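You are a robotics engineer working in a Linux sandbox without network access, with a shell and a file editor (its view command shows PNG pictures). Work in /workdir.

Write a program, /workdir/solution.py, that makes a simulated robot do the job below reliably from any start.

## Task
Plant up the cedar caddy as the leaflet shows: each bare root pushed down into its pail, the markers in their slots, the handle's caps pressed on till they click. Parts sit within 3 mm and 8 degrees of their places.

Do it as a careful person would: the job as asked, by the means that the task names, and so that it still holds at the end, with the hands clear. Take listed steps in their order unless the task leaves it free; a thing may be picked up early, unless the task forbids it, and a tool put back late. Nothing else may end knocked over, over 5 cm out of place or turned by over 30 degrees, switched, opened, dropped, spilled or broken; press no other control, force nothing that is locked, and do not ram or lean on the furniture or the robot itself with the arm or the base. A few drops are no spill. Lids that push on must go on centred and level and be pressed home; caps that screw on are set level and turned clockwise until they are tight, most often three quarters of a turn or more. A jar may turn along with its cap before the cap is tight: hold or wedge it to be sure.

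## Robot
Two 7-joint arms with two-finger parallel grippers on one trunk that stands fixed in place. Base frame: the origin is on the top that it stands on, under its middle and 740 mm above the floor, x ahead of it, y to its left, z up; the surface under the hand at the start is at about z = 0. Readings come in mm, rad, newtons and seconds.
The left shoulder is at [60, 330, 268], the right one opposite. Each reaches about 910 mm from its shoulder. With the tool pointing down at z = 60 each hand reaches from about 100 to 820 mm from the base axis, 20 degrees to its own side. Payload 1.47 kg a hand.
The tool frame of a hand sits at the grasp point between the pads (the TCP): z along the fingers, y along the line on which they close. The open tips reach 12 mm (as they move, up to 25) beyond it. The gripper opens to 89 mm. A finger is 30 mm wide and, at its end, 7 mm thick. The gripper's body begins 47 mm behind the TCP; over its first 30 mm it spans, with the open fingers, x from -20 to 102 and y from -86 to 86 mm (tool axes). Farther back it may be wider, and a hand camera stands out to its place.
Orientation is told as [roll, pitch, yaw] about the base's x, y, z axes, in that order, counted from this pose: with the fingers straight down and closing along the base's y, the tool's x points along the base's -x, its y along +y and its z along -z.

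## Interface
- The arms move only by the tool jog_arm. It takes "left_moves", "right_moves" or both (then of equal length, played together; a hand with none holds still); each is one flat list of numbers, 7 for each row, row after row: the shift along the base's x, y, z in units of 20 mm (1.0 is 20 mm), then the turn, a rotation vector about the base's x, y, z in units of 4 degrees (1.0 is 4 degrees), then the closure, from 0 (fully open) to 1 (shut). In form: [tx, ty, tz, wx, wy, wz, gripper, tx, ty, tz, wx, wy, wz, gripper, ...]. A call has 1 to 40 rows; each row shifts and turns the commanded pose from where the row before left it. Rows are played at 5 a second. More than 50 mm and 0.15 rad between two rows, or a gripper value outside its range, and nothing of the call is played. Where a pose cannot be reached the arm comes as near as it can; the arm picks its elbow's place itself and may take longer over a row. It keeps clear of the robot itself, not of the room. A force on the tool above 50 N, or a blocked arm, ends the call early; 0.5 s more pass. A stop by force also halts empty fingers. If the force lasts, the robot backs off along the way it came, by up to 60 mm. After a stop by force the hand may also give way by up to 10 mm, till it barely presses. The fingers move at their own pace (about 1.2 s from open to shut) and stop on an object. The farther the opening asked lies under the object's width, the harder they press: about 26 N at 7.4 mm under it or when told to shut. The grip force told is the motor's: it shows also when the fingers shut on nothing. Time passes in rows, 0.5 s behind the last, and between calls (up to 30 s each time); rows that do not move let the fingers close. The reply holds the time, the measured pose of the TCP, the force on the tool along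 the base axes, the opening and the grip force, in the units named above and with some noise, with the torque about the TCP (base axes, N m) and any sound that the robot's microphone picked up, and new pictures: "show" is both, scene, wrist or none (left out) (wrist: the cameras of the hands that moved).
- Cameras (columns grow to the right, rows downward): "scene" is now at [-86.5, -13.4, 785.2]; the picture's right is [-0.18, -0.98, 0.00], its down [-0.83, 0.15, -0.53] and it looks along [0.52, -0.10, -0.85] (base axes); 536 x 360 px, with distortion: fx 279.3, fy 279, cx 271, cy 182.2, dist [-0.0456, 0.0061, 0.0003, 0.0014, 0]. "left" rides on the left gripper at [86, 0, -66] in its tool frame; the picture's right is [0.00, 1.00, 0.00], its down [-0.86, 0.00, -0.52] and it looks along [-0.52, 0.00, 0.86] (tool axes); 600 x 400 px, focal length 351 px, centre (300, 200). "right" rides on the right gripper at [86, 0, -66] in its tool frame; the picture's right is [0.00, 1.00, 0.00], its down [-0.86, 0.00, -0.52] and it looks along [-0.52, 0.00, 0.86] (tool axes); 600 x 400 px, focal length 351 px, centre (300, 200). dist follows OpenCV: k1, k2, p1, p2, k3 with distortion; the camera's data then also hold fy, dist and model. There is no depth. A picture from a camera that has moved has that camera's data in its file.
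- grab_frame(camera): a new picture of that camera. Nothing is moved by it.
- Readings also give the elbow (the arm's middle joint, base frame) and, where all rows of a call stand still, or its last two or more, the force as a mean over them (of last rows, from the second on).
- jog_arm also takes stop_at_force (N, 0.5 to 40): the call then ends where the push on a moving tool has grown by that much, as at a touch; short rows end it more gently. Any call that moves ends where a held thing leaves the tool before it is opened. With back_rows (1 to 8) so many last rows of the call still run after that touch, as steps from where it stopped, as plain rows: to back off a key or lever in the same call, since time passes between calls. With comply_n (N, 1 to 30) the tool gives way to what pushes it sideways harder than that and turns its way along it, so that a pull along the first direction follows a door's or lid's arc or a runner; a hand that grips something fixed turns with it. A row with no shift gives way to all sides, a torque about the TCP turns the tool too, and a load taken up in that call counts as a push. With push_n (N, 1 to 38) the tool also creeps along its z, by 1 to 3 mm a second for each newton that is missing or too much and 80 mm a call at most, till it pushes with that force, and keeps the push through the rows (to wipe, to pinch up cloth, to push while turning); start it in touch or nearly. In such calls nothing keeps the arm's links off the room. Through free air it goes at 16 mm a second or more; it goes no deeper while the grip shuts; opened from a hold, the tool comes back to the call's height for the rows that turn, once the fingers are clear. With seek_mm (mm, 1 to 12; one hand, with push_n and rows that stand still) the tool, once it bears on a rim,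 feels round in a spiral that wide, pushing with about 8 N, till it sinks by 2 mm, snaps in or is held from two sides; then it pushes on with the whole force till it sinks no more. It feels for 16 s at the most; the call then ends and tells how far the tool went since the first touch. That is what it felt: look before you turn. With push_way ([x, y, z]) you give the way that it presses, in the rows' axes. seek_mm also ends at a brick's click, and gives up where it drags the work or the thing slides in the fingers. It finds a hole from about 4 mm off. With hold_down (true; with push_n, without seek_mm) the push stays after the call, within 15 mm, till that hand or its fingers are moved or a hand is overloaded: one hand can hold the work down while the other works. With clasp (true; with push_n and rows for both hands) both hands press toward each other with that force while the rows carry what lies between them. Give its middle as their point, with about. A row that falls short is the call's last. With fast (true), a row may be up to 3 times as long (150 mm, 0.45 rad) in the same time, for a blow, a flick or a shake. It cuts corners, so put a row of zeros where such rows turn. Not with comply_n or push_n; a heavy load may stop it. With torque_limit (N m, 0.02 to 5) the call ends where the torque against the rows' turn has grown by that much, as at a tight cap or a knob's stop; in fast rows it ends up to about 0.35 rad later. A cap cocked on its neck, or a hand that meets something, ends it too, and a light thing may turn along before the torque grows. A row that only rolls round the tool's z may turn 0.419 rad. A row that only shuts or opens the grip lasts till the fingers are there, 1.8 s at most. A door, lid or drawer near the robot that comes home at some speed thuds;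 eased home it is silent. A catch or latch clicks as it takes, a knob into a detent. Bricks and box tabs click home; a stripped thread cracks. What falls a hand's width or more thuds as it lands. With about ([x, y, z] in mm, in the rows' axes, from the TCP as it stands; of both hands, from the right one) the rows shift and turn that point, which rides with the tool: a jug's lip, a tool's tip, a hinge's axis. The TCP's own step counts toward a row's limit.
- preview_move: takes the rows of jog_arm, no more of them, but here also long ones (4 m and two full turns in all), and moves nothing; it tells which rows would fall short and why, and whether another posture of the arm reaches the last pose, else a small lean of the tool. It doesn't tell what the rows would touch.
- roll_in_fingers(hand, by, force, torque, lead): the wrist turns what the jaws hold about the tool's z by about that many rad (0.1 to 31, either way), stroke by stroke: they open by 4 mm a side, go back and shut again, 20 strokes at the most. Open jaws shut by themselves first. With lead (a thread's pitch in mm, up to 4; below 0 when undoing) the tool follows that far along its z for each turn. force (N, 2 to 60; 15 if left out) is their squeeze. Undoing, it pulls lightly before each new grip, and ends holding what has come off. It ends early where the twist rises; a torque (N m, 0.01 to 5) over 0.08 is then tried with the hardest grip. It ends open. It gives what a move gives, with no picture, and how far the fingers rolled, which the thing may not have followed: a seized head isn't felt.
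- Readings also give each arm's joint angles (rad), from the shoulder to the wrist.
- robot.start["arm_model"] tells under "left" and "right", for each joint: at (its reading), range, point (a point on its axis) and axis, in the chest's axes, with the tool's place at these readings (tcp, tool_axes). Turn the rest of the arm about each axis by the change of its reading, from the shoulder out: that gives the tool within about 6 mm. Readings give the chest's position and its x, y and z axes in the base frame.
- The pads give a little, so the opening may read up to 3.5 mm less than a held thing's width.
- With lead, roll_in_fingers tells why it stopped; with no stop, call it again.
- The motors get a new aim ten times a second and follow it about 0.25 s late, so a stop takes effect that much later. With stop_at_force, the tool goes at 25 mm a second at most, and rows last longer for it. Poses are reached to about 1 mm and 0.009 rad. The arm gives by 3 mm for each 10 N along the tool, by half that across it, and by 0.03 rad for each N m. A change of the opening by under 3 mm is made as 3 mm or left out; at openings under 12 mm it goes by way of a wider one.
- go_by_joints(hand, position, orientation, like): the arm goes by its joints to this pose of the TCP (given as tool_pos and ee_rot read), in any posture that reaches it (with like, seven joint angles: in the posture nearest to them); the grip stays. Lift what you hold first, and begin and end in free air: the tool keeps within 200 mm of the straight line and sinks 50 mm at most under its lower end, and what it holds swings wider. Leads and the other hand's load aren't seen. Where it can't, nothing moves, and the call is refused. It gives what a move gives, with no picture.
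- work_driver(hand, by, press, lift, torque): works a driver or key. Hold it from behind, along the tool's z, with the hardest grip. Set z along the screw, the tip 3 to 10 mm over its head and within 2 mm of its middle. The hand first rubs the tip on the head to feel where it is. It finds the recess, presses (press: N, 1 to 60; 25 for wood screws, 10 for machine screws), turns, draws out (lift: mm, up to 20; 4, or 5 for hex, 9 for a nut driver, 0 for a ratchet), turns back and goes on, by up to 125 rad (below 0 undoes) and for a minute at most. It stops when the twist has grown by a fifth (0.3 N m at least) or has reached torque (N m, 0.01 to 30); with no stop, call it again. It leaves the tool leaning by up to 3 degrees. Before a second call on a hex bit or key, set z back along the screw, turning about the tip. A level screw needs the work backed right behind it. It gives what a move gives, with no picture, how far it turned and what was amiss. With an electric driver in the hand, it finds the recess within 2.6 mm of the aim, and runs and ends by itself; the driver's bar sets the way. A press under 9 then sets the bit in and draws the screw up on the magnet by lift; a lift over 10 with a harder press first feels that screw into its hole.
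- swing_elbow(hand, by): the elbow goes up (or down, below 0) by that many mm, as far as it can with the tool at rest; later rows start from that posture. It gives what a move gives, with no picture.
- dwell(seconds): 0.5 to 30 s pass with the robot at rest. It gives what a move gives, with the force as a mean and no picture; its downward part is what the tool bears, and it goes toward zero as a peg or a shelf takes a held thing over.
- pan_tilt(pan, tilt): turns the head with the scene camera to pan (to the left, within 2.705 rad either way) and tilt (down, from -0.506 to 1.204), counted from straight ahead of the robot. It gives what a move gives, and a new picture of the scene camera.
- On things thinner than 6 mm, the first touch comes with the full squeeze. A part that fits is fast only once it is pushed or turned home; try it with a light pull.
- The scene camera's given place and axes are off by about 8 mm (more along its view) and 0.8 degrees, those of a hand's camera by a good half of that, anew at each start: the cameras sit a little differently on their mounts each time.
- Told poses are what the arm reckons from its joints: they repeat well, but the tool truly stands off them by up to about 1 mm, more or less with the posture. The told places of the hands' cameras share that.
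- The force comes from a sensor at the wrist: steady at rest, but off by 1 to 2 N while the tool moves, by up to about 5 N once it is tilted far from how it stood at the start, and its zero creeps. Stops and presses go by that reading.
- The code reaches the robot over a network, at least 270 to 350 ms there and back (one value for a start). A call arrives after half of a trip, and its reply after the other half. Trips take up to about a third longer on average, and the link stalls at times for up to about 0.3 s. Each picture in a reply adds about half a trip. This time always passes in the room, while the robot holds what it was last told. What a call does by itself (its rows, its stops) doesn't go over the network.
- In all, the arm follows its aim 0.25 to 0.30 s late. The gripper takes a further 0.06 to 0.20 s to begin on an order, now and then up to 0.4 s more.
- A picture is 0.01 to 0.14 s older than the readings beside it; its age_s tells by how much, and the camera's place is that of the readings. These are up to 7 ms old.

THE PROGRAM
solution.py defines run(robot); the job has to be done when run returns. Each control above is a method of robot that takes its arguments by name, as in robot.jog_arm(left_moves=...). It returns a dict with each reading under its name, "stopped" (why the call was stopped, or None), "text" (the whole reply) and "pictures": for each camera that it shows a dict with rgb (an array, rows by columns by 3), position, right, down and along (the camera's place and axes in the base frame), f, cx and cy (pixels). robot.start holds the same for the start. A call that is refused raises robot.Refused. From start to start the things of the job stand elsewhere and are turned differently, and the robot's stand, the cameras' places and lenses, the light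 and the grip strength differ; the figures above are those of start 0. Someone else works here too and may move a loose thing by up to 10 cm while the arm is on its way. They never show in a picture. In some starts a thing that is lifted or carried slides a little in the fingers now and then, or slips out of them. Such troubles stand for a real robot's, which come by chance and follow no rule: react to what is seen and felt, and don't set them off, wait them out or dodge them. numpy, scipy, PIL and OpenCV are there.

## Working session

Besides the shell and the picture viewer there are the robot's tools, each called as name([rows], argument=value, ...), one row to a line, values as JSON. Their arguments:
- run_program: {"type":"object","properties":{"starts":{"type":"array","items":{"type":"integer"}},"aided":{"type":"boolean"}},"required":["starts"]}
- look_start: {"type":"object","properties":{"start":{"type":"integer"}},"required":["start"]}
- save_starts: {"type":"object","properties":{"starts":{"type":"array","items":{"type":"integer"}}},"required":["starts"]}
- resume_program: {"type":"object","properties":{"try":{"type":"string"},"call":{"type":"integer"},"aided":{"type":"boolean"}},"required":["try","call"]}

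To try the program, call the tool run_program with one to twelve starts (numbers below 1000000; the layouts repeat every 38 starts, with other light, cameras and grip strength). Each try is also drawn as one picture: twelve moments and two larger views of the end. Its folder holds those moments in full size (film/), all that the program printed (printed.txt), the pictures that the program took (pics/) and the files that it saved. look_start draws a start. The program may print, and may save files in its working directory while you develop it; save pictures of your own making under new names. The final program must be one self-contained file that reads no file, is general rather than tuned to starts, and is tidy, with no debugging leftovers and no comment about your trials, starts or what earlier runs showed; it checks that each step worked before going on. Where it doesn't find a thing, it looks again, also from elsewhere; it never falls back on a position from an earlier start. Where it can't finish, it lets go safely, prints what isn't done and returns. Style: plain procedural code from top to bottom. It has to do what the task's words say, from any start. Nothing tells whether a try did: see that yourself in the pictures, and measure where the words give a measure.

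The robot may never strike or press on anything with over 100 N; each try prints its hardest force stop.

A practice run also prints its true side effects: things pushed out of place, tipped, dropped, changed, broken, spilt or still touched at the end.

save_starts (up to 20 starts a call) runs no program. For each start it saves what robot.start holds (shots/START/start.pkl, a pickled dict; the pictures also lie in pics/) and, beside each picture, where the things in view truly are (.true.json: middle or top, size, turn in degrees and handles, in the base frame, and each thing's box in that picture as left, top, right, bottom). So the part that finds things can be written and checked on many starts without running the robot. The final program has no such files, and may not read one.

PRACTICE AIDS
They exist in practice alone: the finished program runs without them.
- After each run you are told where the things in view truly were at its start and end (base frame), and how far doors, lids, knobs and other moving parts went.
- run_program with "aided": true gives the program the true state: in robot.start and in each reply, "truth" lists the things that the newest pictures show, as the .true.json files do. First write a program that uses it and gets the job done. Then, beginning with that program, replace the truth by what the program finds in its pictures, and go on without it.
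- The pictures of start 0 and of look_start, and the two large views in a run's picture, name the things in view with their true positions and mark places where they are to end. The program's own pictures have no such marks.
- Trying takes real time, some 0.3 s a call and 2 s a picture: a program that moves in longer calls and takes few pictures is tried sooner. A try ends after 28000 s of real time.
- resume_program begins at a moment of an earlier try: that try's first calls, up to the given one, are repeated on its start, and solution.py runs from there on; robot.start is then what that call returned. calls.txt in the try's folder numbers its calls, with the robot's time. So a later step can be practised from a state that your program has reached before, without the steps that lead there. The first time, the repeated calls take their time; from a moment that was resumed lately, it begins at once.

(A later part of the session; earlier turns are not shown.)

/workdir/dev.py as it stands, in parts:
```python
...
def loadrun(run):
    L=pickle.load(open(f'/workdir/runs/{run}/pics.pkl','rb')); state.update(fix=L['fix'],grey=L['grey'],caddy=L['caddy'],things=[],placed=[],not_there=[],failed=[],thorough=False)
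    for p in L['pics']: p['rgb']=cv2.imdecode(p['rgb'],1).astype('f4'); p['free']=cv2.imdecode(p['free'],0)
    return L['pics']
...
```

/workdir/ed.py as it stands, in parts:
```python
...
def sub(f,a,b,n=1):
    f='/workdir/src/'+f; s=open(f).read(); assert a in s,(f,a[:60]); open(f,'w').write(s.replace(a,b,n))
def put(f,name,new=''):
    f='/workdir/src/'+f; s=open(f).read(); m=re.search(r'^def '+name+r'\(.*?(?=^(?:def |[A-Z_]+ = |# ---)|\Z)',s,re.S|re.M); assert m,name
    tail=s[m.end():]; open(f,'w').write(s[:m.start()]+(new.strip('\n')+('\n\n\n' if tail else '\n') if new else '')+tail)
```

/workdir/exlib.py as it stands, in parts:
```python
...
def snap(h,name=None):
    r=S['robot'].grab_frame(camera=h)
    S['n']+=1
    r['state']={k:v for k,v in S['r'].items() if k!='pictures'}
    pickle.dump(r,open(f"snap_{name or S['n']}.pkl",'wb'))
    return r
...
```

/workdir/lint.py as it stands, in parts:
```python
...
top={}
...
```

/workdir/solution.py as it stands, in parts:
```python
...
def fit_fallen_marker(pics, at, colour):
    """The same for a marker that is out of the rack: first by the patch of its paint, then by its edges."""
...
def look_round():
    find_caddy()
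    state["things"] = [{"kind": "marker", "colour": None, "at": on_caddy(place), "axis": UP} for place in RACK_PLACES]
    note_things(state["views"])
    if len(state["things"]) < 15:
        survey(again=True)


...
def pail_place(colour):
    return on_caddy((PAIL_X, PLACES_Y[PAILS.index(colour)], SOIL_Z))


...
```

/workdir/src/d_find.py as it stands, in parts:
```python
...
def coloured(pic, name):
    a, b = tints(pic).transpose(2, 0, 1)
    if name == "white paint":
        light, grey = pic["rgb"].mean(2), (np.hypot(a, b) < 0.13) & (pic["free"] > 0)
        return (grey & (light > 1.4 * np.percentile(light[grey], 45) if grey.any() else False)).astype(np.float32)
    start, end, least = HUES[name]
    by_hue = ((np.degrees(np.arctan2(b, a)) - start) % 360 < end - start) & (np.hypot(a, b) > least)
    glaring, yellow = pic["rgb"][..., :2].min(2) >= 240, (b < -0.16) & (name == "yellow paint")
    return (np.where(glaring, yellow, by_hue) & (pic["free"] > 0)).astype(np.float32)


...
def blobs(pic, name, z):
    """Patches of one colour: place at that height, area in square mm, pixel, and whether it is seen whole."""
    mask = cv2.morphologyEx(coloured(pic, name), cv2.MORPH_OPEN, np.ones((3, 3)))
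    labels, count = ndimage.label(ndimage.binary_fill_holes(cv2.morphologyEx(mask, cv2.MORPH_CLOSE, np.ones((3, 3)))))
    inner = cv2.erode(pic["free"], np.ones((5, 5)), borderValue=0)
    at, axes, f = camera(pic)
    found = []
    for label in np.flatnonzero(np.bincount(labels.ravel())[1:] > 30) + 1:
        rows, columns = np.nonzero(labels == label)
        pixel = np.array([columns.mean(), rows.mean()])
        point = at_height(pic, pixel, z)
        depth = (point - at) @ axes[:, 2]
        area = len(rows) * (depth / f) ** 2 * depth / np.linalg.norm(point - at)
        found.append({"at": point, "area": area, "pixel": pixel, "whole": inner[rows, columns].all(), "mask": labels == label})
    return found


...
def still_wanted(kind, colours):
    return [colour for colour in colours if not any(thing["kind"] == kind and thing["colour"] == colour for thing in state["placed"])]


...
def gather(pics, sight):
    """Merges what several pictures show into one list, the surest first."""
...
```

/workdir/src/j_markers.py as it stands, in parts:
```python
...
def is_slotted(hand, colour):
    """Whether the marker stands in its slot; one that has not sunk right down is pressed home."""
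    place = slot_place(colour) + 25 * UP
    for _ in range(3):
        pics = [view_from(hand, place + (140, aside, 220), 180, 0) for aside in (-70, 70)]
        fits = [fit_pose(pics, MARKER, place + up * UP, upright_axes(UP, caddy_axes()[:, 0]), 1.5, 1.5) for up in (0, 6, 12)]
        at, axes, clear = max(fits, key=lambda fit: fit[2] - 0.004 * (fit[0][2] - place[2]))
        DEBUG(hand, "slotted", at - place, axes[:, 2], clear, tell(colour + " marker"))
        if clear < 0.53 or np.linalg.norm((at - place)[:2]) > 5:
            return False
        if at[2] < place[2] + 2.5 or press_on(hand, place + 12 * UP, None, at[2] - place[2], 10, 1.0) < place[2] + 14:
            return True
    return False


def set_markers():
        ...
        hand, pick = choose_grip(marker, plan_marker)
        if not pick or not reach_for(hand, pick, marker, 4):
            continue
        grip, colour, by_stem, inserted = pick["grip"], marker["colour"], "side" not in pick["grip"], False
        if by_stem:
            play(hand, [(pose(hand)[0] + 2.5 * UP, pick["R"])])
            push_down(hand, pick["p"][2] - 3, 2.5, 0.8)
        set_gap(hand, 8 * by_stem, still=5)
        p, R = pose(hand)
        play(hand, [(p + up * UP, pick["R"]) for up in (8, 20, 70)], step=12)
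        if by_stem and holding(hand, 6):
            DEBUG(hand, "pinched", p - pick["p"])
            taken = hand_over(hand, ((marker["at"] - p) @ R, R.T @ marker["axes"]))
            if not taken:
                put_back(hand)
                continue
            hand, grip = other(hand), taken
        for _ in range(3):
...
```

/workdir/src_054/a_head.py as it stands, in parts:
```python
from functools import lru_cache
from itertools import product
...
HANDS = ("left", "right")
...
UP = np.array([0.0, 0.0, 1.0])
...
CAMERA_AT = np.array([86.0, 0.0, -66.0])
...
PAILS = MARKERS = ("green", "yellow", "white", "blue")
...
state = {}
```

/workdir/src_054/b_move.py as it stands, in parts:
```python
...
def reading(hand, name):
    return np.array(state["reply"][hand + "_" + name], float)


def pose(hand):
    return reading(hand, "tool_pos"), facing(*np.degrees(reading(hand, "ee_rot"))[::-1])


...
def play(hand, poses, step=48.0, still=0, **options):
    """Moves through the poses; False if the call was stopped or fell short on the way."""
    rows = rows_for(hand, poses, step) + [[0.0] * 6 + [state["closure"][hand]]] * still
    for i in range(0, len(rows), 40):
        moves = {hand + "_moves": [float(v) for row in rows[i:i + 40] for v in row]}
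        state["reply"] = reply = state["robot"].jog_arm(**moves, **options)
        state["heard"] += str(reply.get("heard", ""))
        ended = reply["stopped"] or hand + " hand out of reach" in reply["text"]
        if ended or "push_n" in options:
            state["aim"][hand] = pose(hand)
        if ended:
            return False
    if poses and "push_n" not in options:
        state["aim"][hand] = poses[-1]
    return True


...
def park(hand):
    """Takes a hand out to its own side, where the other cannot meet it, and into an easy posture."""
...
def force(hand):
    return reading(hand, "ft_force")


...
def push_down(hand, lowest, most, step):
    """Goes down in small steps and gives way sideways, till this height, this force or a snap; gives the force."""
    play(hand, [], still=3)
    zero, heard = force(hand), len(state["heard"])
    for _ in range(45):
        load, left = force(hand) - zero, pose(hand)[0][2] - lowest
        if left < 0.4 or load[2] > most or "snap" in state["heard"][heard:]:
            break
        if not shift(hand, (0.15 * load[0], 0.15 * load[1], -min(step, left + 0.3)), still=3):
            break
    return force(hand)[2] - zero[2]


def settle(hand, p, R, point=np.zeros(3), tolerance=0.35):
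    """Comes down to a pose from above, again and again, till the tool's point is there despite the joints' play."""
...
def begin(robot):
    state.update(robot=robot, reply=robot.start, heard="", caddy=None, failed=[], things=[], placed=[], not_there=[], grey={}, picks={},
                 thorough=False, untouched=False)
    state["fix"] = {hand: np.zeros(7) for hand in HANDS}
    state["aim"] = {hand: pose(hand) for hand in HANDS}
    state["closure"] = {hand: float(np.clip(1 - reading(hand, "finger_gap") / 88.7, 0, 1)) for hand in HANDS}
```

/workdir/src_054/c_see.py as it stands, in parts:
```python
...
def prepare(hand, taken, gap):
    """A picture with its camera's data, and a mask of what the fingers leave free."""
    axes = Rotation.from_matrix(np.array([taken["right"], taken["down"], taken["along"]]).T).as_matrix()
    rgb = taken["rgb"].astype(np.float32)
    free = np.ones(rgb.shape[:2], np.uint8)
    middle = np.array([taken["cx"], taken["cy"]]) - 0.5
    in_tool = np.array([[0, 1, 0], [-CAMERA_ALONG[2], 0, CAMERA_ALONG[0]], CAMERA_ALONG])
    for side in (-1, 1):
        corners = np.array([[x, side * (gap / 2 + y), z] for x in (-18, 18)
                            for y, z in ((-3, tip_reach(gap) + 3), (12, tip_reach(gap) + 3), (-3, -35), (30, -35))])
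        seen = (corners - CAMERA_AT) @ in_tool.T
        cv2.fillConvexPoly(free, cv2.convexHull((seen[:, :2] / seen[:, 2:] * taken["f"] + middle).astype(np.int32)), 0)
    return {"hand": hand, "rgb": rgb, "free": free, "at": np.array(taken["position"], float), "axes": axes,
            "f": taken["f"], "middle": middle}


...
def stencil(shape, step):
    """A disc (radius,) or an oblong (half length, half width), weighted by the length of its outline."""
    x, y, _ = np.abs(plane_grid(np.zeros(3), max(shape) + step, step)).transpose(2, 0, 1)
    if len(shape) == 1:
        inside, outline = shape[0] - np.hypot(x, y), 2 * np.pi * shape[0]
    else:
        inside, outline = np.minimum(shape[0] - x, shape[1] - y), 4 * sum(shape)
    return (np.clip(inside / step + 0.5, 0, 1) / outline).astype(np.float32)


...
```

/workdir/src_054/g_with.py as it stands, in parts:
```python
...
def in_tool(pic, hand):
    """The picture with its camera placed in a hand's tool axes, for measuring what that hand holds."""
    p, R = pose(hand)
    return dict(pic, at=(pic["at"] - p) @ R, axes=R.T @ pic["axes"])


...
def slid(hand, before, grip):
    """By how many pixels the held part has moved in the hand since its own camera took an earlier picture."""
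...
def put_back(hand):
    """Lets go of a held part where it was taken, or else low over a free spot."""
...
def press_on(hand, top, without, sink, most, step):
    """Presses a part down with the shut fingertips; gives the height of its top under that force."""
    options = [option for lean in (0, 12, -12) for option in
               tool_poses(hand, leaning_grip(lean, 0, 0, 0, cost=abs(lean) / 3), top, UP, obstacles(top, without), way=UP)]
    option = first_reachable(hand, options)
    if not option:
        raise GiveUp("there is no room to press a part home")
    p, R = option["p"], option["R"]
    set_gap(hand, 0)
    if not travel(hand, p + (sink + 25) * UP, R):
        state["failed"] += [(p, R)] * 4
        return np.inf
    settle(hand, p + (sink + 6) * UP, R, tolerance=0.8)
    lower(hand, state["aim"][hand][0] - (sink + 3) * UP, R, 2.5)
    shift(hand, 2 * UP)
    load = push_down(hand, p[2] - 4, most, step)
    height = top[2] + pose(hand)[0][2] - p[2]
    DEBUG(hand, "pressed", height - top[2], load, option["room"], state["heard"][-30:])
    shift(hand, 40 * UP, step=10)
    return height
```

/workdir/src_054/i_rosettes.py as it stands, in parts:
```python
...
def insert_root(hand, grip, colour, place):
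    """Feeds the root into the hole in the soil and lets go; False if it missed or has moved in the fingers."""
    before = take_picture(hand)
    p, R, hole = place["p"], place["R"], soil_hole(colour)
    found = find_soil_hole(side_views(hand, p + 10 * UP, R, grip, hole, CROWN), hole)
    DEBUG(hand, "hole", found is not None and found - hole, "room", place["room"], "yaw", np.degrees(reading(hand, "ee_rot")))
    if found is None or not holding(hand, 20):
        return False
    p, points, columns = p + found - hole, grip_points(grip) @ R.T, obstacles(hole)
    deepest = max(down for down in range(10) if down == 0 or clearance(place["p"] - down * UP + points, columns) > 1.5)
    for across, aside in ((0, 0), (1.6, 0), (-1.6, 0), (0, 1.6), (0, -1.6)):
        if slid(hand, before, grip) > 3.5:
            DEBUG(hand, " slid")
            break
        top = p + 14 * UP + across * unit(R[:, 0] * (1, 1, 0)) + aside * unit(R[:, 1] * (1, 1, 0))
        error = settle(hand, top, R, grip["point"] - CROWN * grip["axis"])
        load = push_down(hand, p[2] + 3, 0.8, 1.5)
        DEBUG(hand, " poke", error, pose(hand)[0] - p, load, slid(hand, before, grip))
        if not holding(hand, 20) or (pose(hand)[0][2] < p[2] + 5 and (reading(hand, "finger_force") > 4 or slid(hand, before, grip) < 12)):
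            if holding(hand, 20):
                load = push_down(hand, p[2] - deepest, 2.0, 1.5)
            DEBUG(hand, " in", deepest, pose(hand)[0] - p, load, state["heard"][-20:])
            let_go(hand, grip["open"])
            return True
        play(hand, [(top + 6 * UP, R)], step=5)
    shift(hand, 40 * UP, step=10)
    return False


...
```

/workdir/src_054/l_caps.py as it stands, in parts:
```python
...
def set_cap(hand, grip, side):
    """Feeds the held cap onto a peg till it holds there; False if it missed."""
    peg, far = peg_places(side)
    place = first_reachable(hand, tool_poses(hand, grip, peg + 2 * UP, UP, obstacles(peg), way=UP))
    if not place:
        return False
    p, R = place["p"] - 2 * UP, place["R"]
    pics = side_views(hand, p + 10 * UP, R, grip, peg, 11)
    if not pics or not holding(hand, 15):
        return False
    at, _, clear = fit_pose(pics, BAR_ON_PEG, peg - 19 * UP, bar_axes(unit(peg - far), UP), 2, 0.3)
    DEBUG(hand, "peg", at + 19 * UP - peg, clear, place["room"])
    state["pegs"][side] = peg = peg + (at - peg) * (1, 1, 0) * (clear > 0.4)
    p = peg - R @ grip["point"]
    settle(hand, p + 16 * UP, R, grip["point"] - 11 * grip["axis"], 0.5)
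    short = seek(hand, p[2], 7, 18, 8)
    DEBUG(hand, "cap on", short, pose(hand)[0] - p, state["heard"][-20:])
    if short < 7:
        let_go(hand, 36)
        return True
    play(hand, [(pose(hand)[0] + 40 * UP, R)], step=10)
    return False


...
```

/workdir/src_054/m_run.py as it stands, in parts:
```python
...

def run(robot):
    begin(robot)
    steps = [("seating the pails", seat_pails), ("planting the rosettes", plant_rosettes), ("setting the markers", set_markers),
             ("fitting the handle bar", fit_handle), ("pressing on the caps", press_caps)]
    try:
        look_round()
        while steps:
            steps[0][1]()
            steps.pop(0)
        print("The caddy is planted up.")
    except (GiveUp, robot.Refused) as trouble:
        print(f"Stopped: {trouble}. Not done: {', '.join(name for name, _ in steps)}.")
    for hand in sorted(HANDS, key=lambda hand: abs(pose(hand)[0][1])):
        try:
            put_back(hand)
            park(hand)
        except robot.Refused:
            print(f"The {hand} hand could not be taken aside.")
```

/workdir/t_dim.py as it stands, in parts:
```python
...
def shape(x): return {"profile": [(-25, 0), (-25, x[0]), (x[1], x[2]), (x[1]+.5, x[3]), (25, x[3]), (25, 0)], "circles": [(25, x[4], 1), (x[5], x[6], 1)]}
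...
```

```bash
cd /workdir && cat > e1.py <<'EOF'
from ed import *
sub('d_find.py','''    glaring, yellow = pic["rgb"][..., :2].min(2) >= 240, (b < -0.16) & (name == "yellow paint")
    return (np.where(glaring, yellow, by_hue) & (pic["free"] > 0)).astype(np.float32)
''','''    # Overexposed pixels have no sure hue; only a yellow marker still shows there, by its lack of blue.
    yellow_marker = (b < -0.17) & (name == "yellow paint" and "yellow" not in still_wanted("pail", PAILS))
    return (np.where(pic["rgb"][..., :2].min(2) < 240, by_hue, yellow_marker) & (pic["free"] > 0)).astype(np.float32)
''')
sub('d_find.py','labels, count = ndimage.label(','labels, _ = ndimage.label(')
sub('c_see.py','    in_tool = np.array([[0, 1, 0]','    mounted = np.array([[0, 1, 0]')
sub('c_see.py','(corners - CAMERA_AT) @ in_tool.T','(corners - CAMERA_AT) @ mounted.T')
sub('c_see.py','inside, outline = shape[0] - np.hypot','inside, length = shape[0] - np.hypot')
sub('c_see.py','inside, outline = np.minimum','inside, length = np.minimum')
sub('c_see.py','0, 1) / outline)','0, 1) / length)')
sub('g_with.py','    load = push_down(hand, p[2] - 4, most, step)','    push_down(hand, p[2] - 4, most, step)')
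sub('g_with.py','height - top[2], load, option["room"]','height - top[2], option["room"]')
sub('i_rosettes.py','        error = settle(hand, top, R','        settle(hand, top, R')
sub('i_rosettes.py','        load = push_down(hand, p[2] + 3','        push_down(hand, p[2] + 3')
sub('i_rosettes.py','" poke", error, pose(hand)[0] - p, load, slid(hand, before, grip))','" poke", pose(hand)[0] - p)')
sub('i_rosettes.py','                load = push_down(hand, p[2] - deepest','                push_down(hand, p[2] - deepest')
sub('i_rosettes.py','pose(hand)[0] - p, load, state["heard"][-20:])','pose(hand)[0] - p, state["heard"][-20:])')
sub('b_move.py','''till this height, this force or a snap; gives the force."""''','''till this height, this force or a snap."""''')
sub('b_move.py','''            break
    return force(hand)[2] - zero[2]
''','''            break
''')
sub('j_markers.py','        at, axes, clear = max(fits, key=lambda fit: fit[2] - 0.004','        at, _, clear = max(fits, key=lambda fit: fit[2] - 0.004')
sub('j_markers.py','at - place, axes[:, 2], clear, tell','at - place, clear, tell')
sub('k_bar.py','''        p, R = pose(hand)
        return force(hand), reading(hand, "ft_torque") - np.cross(R @ held[0] / 1000, force(hand))''','''        return force(hand), reading(hand, "ft_torque") - np.cross(pose(hand)[1] @ held[0] / 1000, force(hand))''')
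sub('b_move.py','''        ended = reply["stopped"] or hand''','''        if "held thing" in str(reply["stopped"]) or "thud" in str(reply.get("heard")):
            print(f"A part has slipped out of the {hand} hand.")
        ended = reply["stopped"] or hand''')
put('m_run.py','run','''def run(robot):
    begin(robot)
    steps = [("seating the pails", seat_pails), ("planting the rosettes", plant_rosettes), ("setting the markers", set_markers),
             ("fitting the handle bar", fit_handle), ("pressing on the caps", press_caps)]
    try:
        look_round()
        while steps:
            name, step = steps[0]
            step()
            print(f"Done: {name}.")
            steps.pop(0)
    except Exception as trouble:
        print(f"Stopped: {trouble}. Not done: {', '.join(name for name, _ in steps)}.")
    for hand in sorted(HANDS, key=lambda hand: abs(pose(hand)[0][1])):
        try:
            put_back(hand)
            park(hand)
        except robot.Refused:
            print(f"The {hand} hand could not be taken aside.")
''')
sub('a_head.py','from functools import lru_cache','''"""Plants up the cedar caddy: pails, rosettes, markers, handle bar and caps, in that order. Lengths are in mm, forces in N."""
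from functools import lru_cache''')
EOF
python e1.py && grep -n "push_down" src/*.py | grep -v "^src/b_move" | cut -c1-140; python final.py && python lint.py && grep -n "slid(" solution.py && grep -n "#" solution.py | grep -v -- "-----" | cut -c1-170; tail -n 24 solution.py
cat > t_x.py <<'EOF'
from dev import *
P=loadrun('054_start67')
ps=[p for p in P if 193<=p['call']<=202]
print(len([t for t in gather(ps,sight_markers) if t['colour']=='yellow']))
state['placed']=[dict(kind='pail',colour=c,at=pail_place(c),axis=UP) for c in PAILS]
g=gather(ps,sight_markers); print([(t['colour'],t['at'].round(),round(t['weight'],2)) for t in g if t['colour']=='yellow'][:5])
t=[t for t in g if t['colour']=='yellow'][0]; m=fit_fallen_marker(ps,t['at'],'yellow'); print(m['at'],m['clear'])
EOF
python t_x.py
```

```text
src/g_with.py:120:        push_down(hand, seat_z - 3, push, 1.0)
src/g_with.py:208:    push_down(hand, p[2] - 4, most, step)
src/i_rosettes.py:105:        push_down(hand, p[2] + 3, 0.8, 1.5)
src/i_rosettes.py:109:                push_down(hand, p[2] - deepest, 2.0, 1.5)
src/j_markers.py:109:            push_down(hand, pick["p"][2] - 3, 2.5, 0.8)
2336 lines
unused top ['run']
168
1500:def slid(hand, before, grip):
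1810:        if slid(hand, before, grip) > 3.5:
1815:        if not holding(hand, 20) or (pose(hand)[0][2] < p[2] + 5 and (reading(hand, "finger_force") > 4 or slid(hand, before, grip) < 12)):
24:# The caddy's frame: x away from the robot, y to the left, origin on the table under its middle.
31:# What the leaflet shows in these four places, from left to right.
481:# Hue (degrees, from and to) and least strength of a colour, measured against the grey of the board.
512:    # Overexposed pixels have no sure hue; only a yellow marker still shows there, by its lack of blue.
670:# A turned shape has a profile of (height, radius), a flat one a clockwise polygon (x, y; upright: x, z) and a thickness.
671:# Circles are (x, height, radius, the side they are seen from).
935:# Fixed things in the caddy's frame: middle x, y, half length, half width, rounding, top.
    raise GiveUp("the caps could not both be pressed on")


# ---------------------------------------------------------------- the whole job

def run(robot):
    begin(robot)
    steps = [("seating the pails", seat_pails), ("planting the rosettes", plant_rosettes), ("setting the markers", set_markers),
             ("fitting the handle bar", fit_handle), ("pressing on the caps", press_caps)]
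    try:
        look_round()
        while steps:
            name, step = steps[0]
            step()
            print(f"Done: {name}.")
            steps.pop(0)
    except Exception as trouble:
        print(f"Stopped: {trouble}. Not done: {', '.join(name for name, _ in steps)}.")
    for hand in sorted(HANDS, key=lambda hand: abs(pose(hand)[0][1])):
        try:
            put_back(hand)
            park(hand)
        except robot.Refused:
            print(f"The {hand} hand could not be taken aside.")
2
[('yellow', array([232., -70.,  14.]), np.float64(1.48)), ('yellow', array([243., -71.,  60.]), np.float64(1.48)), ('yellow', array([176., 148.,  14.]), np.float64(1.11)), ('yellow', array([135.,  27.,  60.]), np.float64(1.1)), ('yellow', array([93., 70., 14.]), np.float64(1.08))]
[217.03 -63.17   9.48] 0.8109505217608843
```

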